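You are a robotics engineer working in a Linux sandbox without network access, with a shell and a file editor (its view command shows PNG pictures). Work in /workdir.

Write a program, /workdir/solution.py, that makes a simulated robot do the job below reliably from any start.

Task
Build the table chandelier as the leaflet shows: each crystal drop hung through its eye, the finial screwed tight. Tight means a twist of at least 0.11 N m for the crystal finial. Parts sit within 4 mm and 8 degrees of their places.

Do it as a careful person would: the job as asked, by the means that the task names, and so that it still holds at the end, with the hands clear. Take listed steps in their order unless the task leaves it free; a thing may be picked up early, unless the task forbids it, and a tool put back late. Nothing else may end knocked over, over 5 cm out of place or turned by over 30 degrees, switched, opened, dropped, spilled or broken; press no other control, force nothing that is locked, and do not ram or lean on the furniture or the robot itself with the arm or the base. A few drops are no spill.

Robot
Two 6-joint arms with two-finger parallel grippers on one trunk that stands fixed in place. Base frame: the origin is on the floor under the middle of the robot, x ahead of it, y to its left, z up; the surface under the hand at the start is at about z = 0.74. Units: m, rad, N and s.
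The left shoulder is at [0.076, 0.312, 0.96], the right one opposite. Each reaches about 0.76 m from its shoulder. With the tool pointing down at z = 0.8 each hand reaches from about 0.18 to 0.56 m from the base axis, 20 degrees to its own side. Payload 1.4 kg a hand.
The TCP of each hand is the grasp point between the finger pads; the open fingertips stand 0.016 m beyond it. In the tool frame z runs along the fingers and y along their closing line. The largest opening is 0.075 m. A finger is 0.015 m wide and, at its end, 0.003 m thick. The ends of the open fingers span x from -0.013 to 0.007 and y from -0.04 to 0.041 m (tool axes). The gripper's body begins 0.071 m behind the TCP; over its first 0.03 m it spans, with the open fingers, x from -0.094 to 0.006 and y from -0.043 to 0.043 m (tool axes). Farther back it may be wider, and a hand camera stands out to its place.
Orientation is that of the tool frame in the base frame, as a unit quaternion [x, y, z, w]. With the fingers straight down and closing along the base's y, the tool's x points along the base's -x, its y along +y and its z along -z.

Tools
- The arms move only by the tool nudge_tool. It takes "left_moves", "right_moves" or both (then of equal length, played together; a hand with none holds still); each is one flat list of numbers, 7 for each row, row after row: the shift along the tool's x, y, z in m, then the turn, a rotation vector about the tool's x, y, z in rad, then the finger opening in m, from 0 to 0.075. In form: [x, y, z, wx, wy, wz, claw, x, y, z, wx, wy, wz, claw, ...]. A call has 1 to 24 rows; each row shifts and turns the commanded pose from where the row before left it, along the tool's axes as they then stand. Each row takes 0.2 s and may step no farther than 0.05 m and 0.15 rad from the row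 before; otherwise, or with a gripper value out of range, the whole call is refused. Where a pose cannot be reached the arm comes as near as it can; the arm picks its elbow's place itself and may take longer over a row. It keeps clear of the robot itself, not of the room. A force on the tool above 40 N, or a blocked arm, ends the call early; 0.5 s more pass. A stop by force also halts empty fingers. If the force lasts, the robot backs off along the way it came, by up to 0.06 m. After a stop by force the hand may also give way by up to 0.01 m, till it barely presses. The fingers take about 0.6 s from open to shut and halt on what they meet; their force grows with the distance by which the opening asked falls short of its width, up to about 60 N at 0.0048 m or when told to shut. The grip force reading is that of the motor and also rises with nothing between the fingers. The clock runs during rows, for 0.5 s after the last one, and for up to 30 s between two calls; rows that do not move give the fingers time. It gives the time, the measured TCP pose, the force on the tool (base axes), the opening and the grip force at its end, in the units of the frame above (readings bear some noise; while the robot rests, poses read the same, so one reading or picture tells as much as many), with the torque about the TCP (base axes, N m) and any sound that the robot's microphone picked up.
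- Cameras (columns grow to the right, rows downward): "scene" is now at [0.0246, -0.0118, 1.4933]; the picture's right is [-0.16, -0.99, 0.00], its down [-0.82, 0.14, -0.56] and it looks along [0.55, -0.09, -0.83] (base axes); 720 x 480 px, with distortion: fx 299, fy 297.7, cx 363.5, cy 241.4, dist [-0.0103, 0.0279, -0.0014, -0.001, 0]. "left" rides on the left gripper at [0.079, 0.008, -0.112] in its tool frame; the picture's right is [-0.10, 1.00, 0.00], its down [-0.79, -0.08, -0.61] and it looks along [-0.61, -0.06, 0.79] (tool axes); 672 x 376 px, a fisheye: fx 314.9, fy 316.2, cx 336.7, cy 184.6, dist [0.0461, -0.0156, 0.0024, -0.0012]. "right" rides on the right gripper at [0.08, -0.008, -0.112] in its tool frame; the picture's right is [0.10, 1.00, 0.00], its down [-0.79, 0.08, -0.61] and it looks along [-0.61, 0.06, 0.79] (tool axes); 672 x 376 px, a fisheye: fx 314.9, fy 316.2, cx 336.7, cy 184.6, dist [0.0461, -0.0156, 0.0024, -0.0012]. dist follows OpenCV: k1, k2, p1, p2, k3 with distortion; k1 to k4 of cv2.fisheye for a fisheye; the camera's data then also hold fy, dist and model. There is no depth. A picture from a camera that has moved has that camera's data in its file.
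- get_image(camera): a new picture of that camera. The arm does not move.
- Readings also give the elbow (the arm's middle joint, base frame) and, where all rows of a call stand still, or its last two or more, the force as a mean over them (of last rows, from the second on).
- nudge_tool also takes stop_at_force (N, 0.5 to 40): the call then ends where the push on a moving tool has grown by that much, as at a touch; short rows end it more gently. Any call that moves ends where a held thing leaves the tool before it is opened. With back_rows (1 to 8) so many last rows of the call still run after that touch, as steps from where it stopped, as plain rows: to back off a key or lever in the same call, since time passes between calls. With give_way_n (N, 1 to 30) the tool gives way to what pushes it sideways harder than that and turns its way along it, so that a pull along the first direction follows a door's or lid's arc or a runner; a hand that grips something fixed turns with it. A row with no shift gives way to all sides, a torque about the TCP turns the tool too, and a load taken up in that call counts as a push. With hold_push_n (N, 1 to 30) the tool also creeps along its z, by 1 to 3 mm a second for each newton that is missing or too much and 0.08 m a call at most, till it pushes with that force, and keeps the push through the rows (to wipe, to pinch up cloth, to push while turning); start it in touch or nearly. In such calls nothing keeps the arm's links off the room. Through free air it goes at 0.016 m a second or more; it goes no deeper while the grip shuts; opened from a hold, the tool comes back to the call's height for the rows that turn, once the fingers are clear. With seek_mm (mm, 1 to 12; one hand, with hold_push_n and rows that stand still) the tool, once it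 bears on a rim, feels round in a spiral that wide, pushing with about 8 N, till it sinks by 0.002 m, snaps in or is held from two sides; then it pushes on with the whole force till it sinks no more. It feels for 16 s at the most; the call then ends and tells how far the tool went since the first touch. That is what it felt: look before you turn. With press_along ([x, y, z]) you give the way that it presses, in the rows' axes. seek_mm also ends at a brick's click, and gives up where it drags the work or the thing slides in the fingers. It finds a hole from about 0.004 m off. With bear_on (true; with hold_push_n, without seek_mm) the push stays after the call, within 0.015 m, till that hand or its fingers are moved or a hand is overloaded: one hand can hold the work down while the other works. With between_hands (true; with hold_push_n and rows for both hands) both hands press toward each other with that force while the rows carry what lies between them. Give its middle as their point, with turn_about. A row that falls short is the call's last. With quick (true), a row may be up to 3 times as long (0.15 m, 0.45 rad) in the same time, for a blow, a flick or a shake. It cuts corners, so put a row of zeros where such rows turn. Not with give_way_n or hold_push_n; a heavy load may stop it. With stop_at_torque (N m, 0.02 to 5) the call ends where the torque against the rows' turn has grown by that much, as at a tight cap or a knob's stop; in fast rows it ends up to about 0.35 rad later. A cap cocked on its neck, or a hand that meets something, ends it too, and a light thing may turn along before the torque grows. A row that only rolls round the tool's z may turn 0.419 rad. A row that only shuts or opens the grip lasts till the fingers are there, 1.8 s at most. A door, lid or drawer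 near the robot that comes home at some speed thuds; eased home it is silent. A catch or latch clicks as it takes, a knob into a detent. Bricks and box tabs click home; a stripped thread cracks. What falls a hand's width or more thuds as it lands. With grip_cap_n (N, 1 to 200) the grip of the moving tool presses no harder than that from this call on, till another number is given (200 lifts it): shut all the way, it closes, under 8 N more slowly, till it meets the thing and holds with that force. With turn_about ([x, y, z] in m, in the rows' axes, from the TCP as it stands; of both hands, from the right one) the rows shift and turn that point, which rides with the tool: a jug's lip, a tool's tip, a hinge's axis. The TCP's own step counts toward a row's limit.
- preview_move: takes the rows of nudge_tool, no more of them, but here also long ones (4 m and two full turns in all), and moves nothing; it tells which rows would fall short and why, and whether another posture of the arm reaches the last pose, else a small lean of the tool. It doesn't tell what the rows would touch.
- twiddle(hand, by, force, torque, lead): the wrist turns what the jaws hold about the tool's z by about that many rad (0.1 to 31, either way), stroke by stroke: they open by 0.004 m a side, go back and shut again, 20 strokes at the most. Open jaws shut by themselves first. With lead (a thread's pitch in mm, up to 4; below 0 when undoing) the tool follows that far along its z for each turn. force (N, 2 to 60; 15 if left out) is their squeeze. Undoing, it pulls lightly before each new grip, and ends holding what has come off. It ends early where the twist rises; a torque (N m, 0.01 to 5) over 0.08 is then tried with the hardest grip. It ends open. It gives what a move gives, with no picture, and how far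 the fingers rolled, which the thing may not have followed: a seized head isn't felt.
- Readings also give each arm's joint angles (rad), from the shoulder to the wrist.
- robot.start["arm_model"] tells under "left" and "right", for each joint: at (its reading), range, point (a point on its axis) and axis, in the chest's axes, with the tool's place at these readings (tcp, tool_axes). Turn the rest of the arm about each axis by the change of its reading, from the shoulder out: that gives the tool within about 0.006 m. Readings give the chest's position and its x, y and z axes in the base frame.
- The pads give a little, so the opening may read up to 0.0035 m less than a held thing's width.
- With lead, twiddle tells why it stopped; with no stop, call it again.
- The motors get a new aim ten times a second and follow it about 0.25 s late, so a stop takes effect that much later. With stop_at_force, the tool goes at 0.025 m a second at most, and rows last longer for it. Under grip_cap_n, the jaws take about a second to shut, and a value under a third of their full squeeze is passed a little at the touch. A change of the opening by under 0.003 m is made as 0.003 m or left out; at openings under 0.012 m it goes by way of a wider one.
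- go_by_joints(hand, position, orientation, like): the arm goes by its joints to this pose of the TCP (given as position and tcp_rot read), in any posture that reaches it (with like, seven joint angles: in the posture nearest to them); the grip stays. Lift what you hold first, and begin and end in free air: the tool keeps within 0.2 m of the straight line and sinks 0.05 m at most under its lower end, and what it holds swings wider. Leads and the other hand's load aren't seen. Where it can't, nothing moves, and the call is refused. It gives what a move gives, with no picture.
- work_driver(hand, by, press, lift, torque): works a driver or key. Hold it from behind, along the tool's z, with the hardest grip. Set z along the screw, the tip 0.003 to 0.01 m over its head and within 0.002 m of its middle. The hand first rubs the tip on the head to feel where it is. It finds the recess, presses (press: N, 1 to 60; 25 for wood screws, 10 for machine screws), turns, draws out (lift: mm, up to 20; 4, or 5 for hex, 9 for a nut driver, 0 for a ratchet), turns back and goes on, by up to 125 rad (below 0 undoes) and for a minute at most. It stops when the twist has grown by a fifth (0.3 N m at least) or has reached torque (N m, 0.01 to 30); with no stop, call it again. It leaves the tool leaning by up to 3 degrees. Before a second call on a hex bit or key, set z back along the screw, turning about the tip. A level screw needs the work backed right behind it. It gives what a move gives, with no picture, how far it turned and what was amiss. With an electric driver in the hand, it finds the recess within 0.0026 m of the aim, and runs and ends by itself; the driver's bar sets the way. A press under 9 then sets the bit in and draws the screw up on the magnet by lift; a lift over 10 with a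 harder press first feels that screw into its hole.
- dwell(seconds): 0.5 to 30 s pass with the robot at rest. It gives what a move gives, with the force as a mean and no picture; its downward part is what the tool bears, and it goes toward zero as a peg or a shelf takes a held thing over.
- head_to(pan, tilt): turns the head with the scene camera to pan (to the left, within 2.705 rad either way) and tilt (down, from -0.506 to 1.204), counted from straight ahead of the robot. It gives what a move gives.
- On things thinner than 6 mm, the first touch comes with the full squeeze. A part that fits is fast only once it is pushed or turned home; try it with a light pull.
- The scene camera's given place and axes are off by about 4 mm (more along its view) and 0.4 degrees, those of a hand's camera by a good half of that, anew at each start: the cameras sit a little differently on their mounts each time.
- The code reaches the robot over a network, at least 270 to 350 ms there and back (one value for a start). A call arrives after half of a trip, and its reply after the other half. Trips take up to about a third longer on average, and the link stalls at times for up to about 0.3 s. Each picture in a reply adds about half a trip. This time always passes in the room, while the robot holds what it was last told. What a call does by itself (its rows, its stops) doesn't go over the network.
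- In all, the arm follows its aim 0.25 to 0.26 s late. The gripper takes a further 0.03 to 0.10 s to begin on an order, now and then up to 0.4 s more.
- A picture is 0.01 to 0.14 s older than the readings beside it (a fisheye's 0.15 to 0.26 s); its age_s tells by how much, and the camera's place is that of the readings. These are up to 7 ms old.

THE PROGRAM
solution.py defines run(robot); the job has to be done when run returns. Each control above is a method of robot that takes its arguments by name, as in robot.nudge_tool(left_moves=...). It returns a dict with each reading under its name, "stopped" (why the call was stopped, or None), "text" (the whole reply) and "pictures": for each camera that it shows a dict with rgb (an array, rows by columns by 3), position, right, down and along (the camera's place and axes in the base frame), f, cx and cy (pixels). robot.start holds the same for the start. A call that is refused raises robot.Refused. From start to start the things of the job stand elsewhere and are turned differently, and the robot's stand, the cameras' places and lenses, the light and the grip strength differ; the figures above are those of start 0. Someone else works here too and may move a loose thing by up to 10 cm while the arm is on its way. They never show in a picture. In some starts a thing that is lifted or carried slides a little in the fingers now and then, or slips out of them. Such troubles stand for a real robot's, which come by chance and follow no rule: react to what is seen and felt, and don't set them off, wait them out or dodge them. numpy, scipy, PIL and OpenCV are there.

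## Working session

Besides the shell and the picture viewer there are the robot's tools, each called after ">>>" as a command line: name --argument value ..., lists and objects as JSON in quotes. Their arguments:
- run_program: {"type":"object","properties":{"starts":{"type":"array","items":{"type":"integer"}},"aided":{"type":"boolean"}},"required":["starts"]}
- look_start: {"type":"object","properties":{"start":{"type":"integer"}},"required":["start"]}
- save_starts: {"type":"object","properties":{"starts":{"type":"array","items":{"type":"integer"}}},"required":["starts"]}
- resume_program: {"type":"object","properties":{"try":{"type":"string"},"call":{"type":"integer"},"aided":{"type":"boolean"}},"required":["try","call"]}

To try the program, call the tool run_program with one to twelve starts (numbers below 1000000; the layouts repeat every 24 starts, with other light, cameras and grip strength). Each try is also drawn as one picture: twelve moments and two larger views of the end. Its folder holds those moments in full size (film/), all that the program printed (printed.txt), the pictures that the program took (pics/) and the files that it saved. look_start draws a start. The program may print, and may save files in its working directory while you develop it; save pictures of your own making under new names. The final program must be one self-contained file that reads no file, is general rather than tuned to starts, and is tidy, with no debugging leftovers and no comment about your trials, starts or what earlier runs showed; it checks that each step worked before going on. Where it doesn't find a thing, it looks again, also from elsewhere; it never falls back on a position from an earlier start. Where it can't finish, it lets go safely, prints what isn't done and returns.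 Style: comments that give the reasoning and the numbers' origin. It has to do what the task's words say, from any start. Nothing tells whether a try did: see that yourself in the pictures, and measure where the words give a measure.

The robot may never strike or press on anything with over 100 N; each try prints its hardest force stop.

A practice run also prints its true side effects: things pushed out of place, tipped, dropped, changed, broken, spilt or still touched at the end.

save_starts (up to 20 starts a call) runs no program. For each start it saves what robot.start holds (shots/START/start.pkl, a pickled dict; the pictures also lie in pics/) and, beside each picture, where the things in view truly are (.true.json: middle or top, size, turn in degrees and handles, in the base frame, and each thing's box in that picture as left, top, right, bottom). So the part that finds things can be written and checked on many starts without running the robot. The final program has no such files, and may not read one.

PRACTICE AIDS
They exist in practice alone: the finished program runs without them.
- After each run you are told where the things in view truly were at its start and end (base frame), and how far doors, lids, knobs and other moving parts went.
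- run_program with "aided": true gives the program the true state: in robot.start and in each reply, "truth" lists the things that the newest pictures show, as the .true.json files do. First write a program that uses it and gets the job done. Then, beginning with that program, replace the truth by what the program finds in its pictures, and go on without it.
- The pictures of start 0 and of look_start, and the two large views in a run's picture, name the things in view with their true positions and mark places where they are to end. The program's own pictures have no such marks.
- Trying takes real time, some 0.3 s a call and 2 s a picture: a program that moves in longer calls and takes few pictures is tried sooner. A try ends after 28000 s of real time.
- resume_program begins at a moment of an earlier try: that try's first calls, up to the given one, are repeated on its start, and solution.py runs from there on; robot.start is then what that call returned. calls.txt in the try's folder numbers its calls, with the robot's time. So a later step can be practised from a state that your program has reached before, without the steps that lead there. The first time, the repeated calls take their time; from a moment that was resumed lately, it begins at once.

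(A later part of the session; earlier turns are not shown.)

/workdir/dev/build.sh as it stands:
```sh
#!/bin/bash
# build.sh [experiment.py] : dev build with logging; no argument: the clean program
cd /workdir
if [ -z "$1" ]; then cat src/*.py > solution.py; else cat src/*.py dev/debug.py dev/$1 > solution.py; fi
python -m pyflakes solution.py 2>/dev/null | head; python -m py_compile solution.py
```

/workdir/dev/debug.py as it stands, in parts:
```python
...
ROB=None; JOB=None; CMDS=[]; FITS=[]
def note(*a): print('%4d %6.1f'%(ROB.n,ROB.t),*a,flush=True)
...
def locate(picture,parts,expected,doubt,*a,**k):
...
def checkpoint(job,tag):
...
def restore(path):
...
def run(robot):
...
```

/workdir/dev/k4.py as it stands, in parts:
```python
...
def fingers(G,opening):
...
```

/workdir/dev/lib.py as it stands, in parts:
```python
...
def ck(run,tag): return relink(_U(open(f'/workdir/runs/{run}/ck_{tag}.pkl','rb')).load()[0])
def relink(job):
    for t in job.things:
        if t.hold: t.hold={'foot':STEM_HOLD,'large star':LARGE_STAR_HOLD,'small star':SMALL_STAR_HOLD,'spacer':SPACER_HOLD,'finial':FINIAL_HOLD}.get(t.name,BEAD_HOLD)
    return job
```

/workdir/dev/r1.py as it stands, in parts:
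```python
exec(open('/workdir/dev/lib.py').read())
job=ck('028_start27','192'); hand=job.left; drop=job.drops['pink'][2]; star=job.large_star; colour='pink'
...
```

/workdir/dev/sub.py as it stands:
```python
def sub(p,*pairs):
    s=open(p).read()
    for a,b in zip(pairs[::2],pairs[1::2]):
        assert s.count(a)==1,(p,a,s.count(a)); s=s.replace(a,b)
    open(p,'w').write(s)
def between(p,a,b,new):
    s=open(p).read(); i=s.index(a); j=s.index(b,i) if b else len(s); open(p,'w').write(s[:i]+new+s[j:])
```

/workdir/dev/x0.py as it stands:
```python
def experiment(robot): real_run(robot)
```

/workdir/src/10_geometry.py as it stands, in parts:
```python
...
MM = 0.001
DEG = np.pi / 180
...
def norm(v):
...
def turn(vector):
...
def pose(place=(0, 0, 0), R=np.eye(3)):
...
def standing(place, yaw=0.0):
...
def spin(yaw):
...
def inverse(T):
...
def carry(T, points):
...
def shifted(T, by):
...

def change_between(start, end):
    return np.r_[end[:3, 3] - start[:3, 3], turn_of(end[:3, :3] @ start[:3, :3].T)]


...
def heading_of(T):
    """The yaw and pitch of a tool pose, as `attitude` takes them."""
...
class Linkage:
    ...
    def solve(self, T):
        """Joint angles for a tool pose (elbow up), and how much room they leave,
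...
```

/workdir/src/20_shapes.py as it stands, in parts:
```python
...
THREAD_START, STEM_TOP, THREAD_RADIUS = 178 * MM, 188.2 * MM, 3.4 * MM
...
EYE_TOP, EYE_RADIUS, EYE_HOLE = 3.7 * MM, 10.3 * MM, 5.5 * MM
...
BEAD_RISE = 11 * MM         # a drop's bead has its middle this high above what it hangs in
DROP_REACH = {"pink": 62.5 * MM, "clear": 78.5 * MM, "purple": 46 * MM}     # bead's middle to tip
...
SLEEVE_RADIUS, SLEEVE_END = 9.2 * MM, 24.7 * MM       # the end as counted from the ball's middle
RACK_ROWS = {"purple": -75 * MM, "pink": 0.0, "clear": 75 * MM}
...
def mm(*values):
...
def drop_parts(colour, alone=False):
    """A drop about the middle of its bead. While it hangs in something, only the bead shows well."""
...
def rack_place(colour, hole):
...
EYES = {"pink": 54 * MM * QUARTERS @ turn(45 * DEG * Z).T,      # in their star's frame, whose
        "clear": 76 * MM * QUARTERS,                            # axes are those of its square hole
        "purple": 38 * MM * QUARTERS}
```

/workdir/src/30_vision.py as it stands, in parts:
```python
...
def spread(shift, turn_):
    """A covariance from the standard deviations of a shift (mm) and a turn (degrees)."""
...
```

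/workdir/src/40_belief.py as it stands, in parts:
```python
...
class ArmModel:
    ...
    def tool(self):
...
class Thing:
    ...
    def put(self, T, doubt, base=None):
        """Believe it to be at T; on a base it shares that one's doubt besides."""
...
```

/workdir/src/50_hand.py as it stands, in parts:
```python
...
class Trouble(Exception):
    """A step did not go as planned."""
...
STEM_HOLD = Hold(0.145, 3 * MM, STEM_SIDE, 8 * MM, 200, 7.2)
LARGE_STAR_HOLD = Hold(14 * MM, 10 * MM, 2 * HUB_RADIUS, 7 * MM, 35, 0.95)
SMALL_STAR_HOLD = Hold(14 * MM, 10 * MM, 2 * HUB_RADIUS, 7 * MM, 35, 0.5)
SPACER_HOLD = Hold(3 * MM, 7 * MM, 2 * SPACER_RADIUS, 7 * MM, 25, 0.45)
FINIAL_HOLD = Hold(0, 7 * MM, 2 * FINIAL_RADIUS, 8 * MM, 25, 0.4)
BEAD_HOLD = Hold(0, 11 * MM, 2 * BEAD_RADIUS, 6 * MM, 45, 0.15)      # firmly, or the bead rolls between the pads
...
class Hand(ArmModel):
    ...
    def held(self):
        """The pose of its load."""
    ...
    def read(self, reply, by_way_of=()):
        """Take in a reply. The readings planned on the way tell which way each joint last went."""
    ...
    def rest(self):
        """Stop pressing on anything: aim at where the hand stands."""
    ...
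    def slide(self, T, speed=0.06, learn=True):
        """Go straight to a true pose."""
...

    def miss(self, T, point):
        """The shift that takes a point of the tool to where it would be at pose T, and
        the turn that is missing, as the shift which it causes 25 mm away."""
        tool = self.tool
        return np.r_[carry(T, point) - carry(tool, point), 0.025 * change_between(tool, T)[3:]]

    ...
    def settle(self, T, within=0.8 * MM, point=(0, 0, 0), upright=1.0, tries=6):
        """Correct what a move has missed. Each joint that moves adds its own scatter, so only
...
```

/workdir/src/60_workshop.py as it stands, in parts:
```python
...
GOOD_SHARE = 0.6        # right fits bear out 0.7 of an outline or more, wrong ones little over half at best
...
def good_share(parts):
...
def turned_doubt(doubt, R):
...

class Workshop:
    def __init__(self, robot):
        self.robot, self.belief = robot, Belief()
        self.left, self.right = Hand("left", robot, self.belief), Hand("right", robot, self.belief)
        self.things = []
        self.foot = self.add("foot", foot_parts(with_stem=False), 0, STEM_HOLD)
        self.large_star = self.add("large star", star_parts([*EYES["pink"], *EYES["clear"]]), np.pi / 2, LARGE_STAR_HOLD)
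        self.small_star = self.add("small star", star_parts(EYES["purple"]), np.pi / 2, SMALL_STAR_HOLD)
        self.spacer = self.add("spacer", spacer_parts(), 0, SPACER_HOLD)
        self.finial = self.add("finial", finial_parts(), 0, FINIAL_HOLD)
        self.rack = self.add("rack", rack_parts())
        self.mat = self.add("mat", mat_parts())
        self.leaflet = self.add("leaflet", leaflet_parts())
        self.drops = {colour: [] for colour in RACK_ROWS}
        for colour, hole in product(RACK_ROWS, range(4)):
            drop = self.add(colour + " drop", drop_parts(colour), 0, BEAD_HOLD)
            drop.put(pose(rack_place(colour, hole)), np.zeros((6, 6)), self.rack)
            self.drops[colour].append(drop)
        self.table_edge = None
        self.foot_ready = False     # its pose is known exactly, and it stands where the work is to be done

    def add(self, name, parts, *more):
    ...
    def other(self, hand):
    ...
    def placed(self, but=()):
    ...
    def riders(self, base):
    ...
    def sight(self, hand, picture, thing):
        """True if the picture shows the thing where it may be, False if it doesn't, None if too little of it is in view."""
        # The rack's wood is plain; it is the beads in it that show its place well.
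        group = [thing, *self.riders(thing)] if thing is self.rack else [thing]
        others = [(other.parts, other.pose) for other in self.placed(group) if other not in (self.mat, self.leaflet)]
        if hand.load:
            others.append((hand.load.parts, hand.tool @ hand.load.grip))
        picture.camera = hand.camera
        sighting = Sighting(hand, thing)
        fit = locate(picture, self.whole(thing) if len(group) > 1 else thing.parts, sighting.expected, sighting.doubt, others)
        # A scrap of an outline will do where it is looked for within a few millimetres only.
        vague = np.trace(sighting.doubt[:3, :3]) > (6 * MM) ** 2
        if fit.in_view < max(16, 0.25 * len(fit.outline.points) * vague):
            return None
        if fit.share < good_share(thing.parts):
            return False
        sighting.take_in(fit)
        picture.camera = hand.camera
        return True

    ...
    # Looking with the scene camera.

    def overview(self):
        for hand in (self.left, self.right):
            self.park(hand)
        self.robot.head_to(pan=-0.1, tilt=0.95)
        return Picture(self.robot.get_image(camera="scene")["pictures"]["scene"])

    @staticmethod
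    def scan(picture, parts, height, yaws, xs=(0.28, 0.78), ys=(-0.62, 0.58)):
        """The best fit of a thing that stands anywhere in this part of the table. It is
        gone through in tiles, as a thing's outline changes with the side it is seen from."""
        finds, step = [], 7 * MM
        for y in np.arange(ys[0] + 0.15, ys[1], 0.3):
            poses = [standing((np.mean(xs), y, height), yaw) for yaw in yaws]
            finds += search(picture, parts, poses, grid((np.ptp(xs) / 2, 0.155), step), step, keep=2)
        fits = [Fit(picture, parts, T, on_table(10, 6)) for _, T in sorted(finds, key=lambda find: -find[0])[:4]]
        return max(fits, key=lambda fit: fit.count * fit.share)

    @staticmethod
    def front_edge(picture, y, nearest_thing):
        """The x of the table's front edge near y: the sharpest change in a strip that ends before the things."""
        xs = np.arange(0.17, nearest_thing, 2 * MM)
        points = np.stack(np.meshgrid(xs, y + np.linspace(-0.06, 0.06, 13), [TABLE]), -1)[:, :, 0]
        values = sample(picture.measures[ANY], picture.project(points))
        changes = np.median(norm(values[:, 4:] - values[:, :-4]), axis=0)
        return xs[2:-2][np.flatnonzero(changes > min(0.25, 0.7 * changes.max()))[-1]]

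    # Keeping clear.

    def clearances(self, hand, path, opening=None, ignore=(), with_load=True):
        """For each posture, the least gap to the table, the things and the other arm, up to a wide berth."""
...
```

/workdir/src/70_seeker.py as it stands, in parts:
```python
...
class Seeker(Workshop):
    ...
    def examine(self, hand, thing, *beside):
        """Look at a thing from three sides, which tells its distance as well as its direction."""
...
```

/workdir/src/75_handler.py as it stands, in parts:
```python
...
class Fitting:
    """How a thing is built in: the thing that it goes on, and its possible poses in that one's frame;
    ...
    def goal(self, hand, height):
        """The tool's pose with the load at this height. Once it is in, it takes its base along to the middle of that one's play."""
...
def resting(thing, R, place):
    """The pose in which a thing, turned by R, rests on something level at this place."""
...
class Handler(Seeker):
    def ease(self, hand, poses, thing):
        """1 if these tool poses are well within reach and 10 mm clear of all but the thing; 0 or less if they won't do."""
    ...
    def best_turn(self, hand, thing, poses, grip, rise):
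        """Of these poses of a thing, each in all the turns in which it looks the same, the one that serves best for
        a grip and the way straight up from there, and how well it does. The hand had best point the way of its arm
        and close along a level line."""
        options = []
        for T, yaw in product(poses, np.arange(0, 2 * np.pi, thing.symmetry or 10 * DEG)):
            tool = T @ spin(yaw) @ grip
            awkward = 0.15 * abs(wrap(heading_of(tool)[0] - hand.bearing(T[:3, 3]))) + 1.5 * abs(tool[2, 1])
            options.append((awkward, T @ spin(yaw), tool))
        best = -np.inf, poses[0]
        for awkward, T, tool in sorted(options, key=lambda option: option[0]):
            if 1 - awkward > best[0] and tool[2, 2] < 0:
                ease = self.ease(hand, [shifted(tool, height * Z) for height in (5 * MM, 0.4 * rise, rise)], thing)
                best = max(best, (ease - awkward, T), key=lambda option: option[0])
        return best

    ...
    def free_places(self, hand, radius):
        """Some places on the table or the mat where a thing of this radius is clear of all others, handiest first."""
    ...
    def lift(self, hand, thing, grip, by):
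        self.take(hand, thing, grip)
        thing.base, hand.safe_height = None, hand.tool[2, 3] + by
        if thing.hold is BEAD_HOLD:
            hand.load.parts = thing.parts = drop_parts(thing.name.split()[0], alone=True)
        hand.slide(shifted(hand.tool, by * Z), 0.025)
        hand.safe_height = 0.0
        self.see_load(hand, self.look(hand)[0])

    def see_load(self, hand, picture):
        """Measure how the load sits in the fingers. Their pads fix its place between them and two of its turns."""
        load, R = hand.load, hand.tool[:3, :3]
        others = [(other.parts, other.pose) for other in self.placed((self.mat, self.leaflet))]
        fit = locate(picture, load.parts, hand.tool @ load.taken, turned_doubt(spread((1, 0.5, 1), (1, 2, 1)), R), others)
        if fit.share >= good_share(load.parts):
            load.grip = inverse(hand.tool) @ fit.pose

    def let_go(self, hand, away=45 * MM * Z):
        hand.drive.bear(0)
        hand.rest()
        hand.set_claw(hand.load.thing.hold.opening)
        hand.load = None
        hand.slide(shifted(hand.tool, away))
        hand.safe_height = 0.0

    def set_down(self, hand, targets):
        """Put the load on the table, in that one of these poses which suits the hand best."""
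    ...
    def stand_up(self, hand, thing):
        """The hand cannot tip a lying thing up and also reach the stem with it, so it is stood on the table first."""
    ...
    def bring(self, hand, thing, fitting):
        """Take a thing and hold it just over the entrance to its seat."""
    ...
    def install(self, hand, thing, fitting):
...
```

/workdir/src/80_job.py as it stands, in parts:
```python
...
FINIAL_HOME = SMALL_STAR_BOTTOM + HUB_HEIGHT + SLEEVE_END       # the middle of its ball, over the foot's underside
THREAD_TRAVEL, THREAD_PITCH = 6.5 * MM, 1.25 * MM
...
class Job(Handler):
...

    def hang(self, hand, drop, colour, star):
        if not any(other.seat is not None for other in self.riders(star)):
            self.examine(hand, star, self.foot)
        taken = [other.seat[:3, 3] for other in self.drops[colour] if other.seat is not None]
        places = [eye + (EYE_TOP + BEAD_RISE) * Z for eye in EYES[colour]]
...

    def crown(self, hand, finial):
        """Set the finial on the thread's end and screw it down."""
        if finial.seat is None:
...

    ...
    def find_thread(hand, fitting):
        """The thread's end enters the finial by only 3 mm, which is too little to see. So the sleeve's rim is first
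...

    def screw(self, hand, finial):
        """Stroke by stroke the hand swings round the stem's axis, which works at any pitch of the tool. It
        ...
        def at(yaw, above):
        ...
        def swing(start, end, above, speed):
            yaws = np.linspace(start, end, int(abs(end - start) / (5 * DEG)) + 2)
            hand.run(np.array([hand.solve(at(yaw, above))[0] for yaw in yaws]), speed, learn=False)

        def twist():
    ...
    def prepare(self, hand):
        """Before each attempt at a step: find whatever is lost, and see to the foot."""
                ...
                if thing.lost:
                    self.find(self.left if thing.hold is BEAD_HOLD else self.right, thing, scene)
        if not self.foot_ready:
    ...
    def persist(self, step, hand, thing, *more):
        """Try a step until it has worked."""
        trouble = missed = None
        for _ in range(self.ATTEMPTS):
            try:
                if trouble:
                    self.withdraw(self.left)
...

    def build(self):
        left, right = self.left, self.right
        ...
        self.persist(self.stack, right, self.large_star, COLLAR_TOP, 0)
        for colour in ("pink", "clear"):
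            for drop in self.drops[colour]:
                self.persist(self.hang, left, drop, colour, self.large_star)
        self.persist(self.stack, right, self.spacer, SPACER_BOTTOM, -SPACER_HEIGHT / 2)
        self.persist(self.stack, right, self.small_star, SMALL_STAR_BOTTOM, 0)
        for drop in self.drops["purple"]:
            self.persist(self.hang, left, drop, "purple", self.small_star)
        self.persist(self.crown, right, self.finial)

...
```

View /workdir/view/a.png

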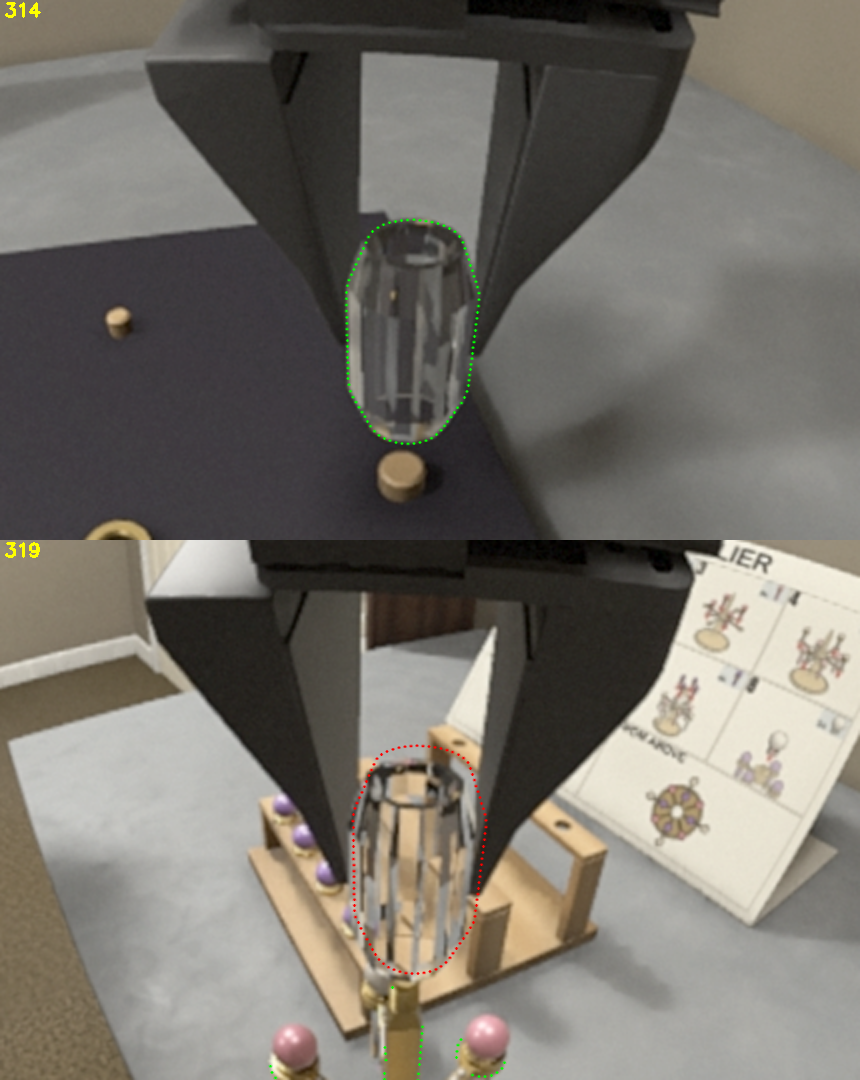

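```bash
cd /workdir && python - <<'E'
exec(open('dev/sub.py').read())
sub('src/10_geometry.py','''def change_between(''','''def swung(T, pivot, angle):
    """Turned about the vertical through a point."""
    return standing(pivot, angle) @ pose(-pivot) @ T


def change_between(''')
sub('src/50_hand.py','''    def miss(self, T, point):''','''    def swing(self, T, pivot, angle, speed):
        """From pose T round the vertical through a point."""
        angles = np.linspace(0, angle, int(abs(angle) / (5 * DEG)) + 2)
        self.run(np.array([self.solve(swung(T, pivot, a))[0] for a in angles]), speed, learn=False)

    def miss(self, T, point):''')
# drops as a class of their own
sub('src/60_workshop.py','''class Workshop:
''','''class Drop(Thing):
    def __init__(self, colour, hole, rack):
        super().__init__(colour + " drop", drop_parts(colour), rack.belief, 0, BEAD_HOLD)
        self.colour, self.slot = colour, pose(rack_place(colour, hole))
        self.put(rack.pose @ self.slot, np.zeros((6, 6)), rack)


class Workshop:
''','''        self.drops = {colour: [] for colour in RACK_ROWS}
        for colour, hole in product(RACK_ROWS, range(4)):
            drop = self.add(colour + " drop", drop_parts(colour), 0, BEAD_HOLD)
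            drop.put(pose(rack_place(colour, hole)), np.zeros((6, 6)), self.rack)
            self.drops[colour].append(drop)
''','''        self.drops = [Drop(colour, hole, self.rack) for colour, hole in product(RACK_ROWS, range(4))]
        self.things += self.drops
''','''        self.foot_ready = False ''','''        self.whim = 0.0             # how much chance has a say in choosing a pose, so that attempts differ
        self.chance = np.random.default_rng(0)
        self.foot_ready = False ''')
sub('src/75_handler.py','''            options.append((awkward, T @ spin(yaw), tool))''','''            options.append((awkward + self.whim * self.chance.random(), T @ spin(yaw), tool))''',
'''        if thing.hold is BEAD_HOLD:
            hand.load.parts = thing.parts = drop_parts(thing.name.split()[0], alone=True)''','''        if thing in self.drops:
            hand.load.parts = thing.parts = drop_parts(thing.colour, alone=True)''',
'''        if thing.hold is BEAD_HOLD:
            thing.parts = drop_parts(thing.name.split()[0])''','''        if thing in self.drops:
            thing.parts = drop_parts(thing.colour)''')
between('src/75_handler.py','    def see_load(','    def let_go(','''    def see_load(self, hand, picture):
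        """Measure how the load sits in the fingers. Their pads fix its place between them
        and two of its turns. If it has slid, then by its weight, that is downward."""
        def fit(doubt):
            return locate(picture, load.parts, hand.tool @ load.taken, doubt, others)

        load, firm = hand.load, turned_doubt(spread((1, 0.5, 1), (1, 2, 1)), hand.tool[:3, :3])
        others = [(other.parts, other.pose) for other in self.placed((self.mat, self.leaflet))]
        slid = fit(firm + spread((0, 0, 4), 0))
        if slid.share >= GOOD_SHARE and (hand.tool @ load.taken - slid.pose)[2, 3] > 2.5 * MM:
            load.taken = inverse(hand.tool) @ slid.pose
        close = fit(firm)
        if close.share >= good_share(load.parts):
            load.grip = inverse(hand.tool) @ close.pose

''')
between('src/80_job.py','    def hang(','    def crown(','''    @staticmethod
    def hanging(drop, base, seats, guides):
        """The drop's point finds the way in; 11 mm further on, its whole width has to pass."""
        reach = DROP_REACH[drop.colour]
        depths = [reach - BEAD_RISE, reach - BEAD_RISE - 11 * MM, 0]
        return Fitting(base, seats, -reach * Z, depths, guides, (20, 30, 10, 40, 50, 60), short=1.5 * MM)

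    def hang(self, hand, drop, star):
        taken = [other.seat[:3, 3] for other in self.riders(star) if other.seat is not None]
        if not taken:
            self.examine(hand, star, self.foot)
        places = EYES[drop.colour] + (EYE_TOP + BEAD_RISE) * Z
        seats = [pose(place) for place in places if all(norm(place - other) > 10 * MM for other in taken)]
        self.install(hand, drop, self.hanging(drop, star, seats, [star, self.foot]))

''')
between('src/80_job.py','    @staticmethod\n    def find_thread(','    def screw(','''    def find_thread(self, hand, fitting):
        """The thread's end enters the finial by only 3 mm, too little to see or feel for sure. So the finial
        is set on it, given part of a turn and pulled lightly: if the hand cannot rise, the thread has caught."""
        middle, point = fitting.goal(hand, 0), fitting.point(hand)
        angles = [angle for angle in np.arange(-70, -20, 10) * DEG
                  if self.ease(hand, [swung(middle, self.foot.place, angle * share) for share in (0.5, 1)], self.finial) > 0.1]
        if not angles:
            raise Trouble(f"the {hand.name} hand has no room to turn the finial")
        # The first aims lie short, as the hand swings forward by some 1.5 mm on its way down.
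        for offset in mm((-1.5, 0, 0), (-2.5, -1, 0), (-2.5, 1, 0), (-1, -2, 0), (-1, 2, 0), (0.5, 0, 0)):
            aim = shifted(middle, turn(heading_of(middle)[0] * Z) @ offset)
            hand.settle(shifted(aim, 8 * MM * Z), 0.8 * MM, point, upright=0.3)
            hand.slide(shifted(aim, -2 * MM * Z), 0.01, learn=False)
            hand.swing(shifted(hand.tool, -3 * MM * Z), carry(hand.tool, point), angles[0], 0.08)
            height = hand.tool[2, 3]
            hand.slide(shifted(hand.tool, 10 * MM * Z), 0.025, learn=False)
            if hand.tool[2, 3] - height < 4 * MM:
                return
            hand.swing(hand.tool, carry(hand.tool, point), -angles[0], 0.15)
        raise Trouble("the finial does not find the thread")

''')
sub('src/80_job.py','''            yaws = np.linspace(start, end, int(abs(end - start) / (5 * DEG)) + 2)
            hand.run(np.array([hand.solve(at(yaw, above))[0] for yaw in yaws]), speed, learn=False)
''','''            hand.swing(at(start, above), carry(self.foot.pose, FINIAL_HOME * Z), end - start, speed)
''','''self.left if thing.hold is BEAD_HOLD else''','''self.left if thing in self.drops else''',
'''        for _ in range(self.ATTEMPTS):
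            try:
''','''        for attempt in range(self.ATTEMPTS):
            self.whim = 0.06 * attempt
            try:
''','''        for colour in ("pink", "clear"):
            for drop in self.drops[colour]:
                self.persist(self.hang, left, drop, colour, self.large_star)
''','''        self.hang_all("pink", self.large_star)
        self.hang_all("clear", self.large_star)
''','''        for drop in self.drops["purple"]:
            self.persist(self.hang, left, drop, "purple", self.small_star)
''','''        self.hang_all("purple", self.small_star)
''','''    def build(self):''','''    def hang_all(self, colour, star):
        for drop in self.drops:
            if drop.colour == colour:
                self.persist(self.hang, self.left, drop, star)

    def build(self):''',
'''        if hand.load:
            thing, R = hand.load.thing, hand.held[:3, :3]
            self.set_down(hand, [resting(thing, R, place) for place in self.free_places(hand, 0.03)])
''','''        thing = hand.load and hand.load.thing
        if thing in self.drops:
            self.install(hand, thing, self.hanging(thing, self.rack, [thing.slot], [self.rack]))
            thing.seat = None
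        elif thing:
            self.set_down(hand, [resting(thing, hand.held[:3, :3], place) for place in self.free_places(hand, 0.03)])
''')
E
cat > dev/relink.txt <<'E'
def relink(job):
    for t in job.things:
        if t.hold: t.hold={'foot':STEM_HOLD,'large star':LARGE_STAR_HOLD,'small star':SMALL_STAR_HOLD,'spacer':SPACER_HOLD,'finial':FINIAL_HOLD}.get(t.name,BEAD_HOLD)
    if isinstance(job.drops,dict):
        for c,ds in job.drops.items():
            for k,d in enumerate(ds): d.__class__=Drop; d.colour=c; d.slot=pose(rack_place(c,k))
        job.drops=sum(job.drops.values(),[]); job.whim=0; job.chance=np.random.default_rng(0)
    return job
E
python - <<'E'
import re
new=open('/workdir/dev/relink.txt').read()
for p in ('/workdir/dev/lib.py','/workdir/dev/debug.py'):
    s=open(p).read(); i=s.index('def relink(job):'); j=s.index('    return job\n',i)+len('    return job\n'); open(p,'w').write(s[:i]+new+s[j:])
E
cat > dev/x1.py <<'E'
def experiment(robot):
    job=restore('/workdir/runs/026_start4/ck_470.pkl'); hand=job.right; finial=job.finial
    job.prepare(hand)
    if finial.lies: job.stand_up(hand, finial)
    start = FINIAL_HOME + THREAD_TRAVEL
    fitting = Fitting(job.foot, [pose(start * Z)], -SLEEVE_END * Z, [STEM_TOP + SLEEVE_END - start],[job.small_star, job.foot], (15, 20, 10, 25, 30, 35, 40, 50))
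    job.bring(hand, finial, fitting); checkpoint(job,'b')
    middle, point = fitting.goal(hand, 0), fitting.point(hand)
    note('ease',[(a,round(job.ease(hand, [swung(middle, job.foot.place, a*DEG * share) for share in (0.5, 1)], finial),2)) for a in range(-70,71,20)])
    for offset,angle in (((-1.5,6,0),-60),((-1.5,-4,0),-60),((-1.5,0,0),0),((-1.5,0,0),-20),((-1.5,0,0),-40),((-1.5,0,0),-60),((-1.5,0,0),-60)):
        aim = shifted(middle, turn(heading_of(middle)[0] * Z) @ mm(*offset))
        hand.settle(shifted(aim, 8 * MM * Z), 0.8 * MM, point, upright=0.3)
        hand.slide(shifted(aim, -2 * MM * Z), 0.01, learn=False)
        m0=-hand.miss(middle,point)[:3]*1e3
        if angle: hand.swing(shifted(hand.tool, -3 * MM * Z), carry(hand.tool, point), angle*DEG, 0.08)
        height = hand.tool[2, 3]; m1=-hand.miss(middle,point)[:3]*1e3
        hand.slide(shifted(hand.tool, 10 * MM * Z), 0.025, learn=False)
        rise=(hand.tool[2, 3] - height)*1e3
        ROB.get_image(camera='right')
        print('The test',offset,angle,m0,m1,'rise %.1f'%rise)
        if rise<4: 
            hand.rest(); hand.swing(hand.tool, carry(hand.tool, point), (-angle+20)*DEG, 0.08); height = hand.tool[2, 3]
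            hand.slide(shifted(hand.tool, 10 * MM * Z), 0.025, learn=False)
            print('The   undone rise %.1f'%((hand.tool[2, 3] - height)*1e3))
            if hand.tool[2, 3] - height<4*MM: break
        elif angle: hand.swing(hand.tool, carry(hand.tool, point), -angle*DEG, 0.15)
E
dev/build.sh x1.py; ls runs/026_start4/*.pkl; grep -n "^470" runs/026_start4/calls.txt | cut -c1-100
```

```text
runs/026_start4/ck_129.pkl
runs/026_start4/ck_154.pkl
runs/026_start4/ck_177.pkl
runs/026_start4/ck_207.pkl
runs/026_start4/ck_231.pkl
runs/026_start4/ck_254.pkl
runs/026_start4/ck_277.pkl
runs/026_start4/ck_310.pkl
runs/026_start4/ck_341.pkl
runs/026_start4/ck_365.pkl
runs/026_start4/ck_398.pkl
runs/026_start4/ck_422.pkl
runs/026_start4/ck_449.pkl
runs/026_start4/ck_470.pkl
runs/026_start4/ck_85.pkl
runs/026_start4/dbg.pkl
runs/026_start4/study_26.pkl
runs/026_start4/study_557.pkl
runs/026_start4/study_563.pkl
runs/026_start4/study_569.pkl
runs/026_start4/study_576.pkl
runs/026_start4/study_583.pkl
470:470 1110.3 s get_image
```

>>> resume_program --try "026_start4" --call 470 --aided true

```text
start 4: the program ran to its end; ended at 1354 s after 95 calls; force stops 0; side effects: cd finial is still touched; picture: runs/030_start4/film.png
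truly, at the start (base frame, m): chandelier foot middle [0.593, 0.012, 0.835], turned -127.0 degrees; large star middle [0.616, -0.249, 0.759], turned -41.0 degrees; crystal spacer middle [0.533, -0.346, 0.775], turned -86.0 degrees; small star middle [0.485, -0.241, 0.759], turned -41.0 degrees; clear crystal drop middle [0.613, 0.345, 0.804], turned -79.0 degrees; clear crystal drop middle [0.621, 0.302, 0.804], turned -79.0 degrees; clear crystal drop middle [0.63, 0.258, 0.804], turned -79.0 degrees; clear crystal drop middle [0.638, 0.215, 0.804], turned -79.0 degrees; pink crystal drop middle [0.54, 0.331, 0.796], turned -79.0 degrees; pink crystal drop middle [0.548, 0.288, 0.796], turned -79.0 degrees; pink crystal drop middle [0.556, 0.245, 0.796], turned -79.0 degrees; pink crystal drop middle [0.564, 0.201, 0.796], turned -79.0 degrees; purple crystal drop middle [0.466, 0.317, 0.788], turned -79.0 degrees; purple crystal drop middle [0.474, 0.274, 0.788], turned -79.0 degrees; purple crystal drop middle [0.482, 0.231, 0.788], turned -79.0 degrees; purple crystal drop middle [0.49, 0.188, 0.788], turned -79.0 degrees
truly, at the end (base frame, m): chandelier foot middle [0.418, -0.056, 0.835], turned -117.0 degrees; large star middle [0.418, -0.056, 0.844], turned -25.0 degrees; crystal spacer middle [0.418, -0.057, 0.878], turned -45.0 degrees; small star middle [0.418, -0.057, 0.912], turned -27.0 degrees; clear crystal drop middle [0.487, -0.089, 0.816], turned -147.0 degrees; clear crystal drop middle [0.386, -0.126, 0.816], turned -75.0 degrees; clear crystal drop middle [0.45, 0.012, 0.816], turned -132.0 degrees; clear crystal drop middle [0.349, -0.025, 0.816], turned -109.0 degrees; pink crystal drop middle [0.437, -0.107, 0.824], turned -83.0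 degrees; pink crystal drop middle [0.469, -0.039, 0.824], turned -175.0 degrees; pink crystal drop middle [0.368, -0.075, 0.824], turned -85.0 degrees; pink crystal drop middle [0.399, -0.006, 0.824], turned -132.0 degrees; purple crystal drop middle [0.452, -0.075, 0.9], turned -124.0 degrees; purple crystal drop middle [0.401, -0.091, 0.9], turned -120.0 degrees; purple crystal drop middle [0.435, -0.024, 0.9], turned -148.0 degrees; purple crystal drop middle [0.384, -0.04, 0.9], turned -113.0 degrees
The test (-1.5, 6, 0) -60 [-4.1  5.2  3.5] [-0.3  5.4  4.4] rise 9.7
The test (-1.5, -4, 0) -60 [ 2.4 -4.3  4.2] [ 1.3 -5.3  4.9] rise 10.7
The test (-1.5, 0, 0) 0 [-0.2  0.7  2.5] [-0.2  0.7  2.5] rise 5.9
The test (-1.5, 0, 0) -20 [0.4 0.3 2.1] [0.2 0.2 1.7] rise 1.7
The   undone rise 9.2
The test (-1.5, 0, 0) -40 [0.5 0.7 2.9] [0.2 1.9 2.5] rise 0.5
The   undone rise 10.0
The test (-1.5, 0, 0) -60 [ 0.3 -0.   2.5] [0.7 0.3 2.3] rise 0.7
The   undone rise 10.0
The test (-1.5, 0, 0) -60 [0.  0.5 2.1] [1.  1.4 2.2] rise 1.3
The   undone rise 10.2
END ok calls 565 pics 17 t 1353.5 cpu 5
```

```bash
cd /workdir && python - <<'E'
exec(open('dev/sub.py').read())
sub('src/80_job.py','np.arange(-70, -20, 10) * DEG','np.arange(-50, -10, 10) * DEG','if hand.tool[2, 3] - height < 4 * MM:','if hand.tool[2, 3] - height < 5 * MM:')
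E
dev/build.sh x0.py
```

```text
(no output)
```

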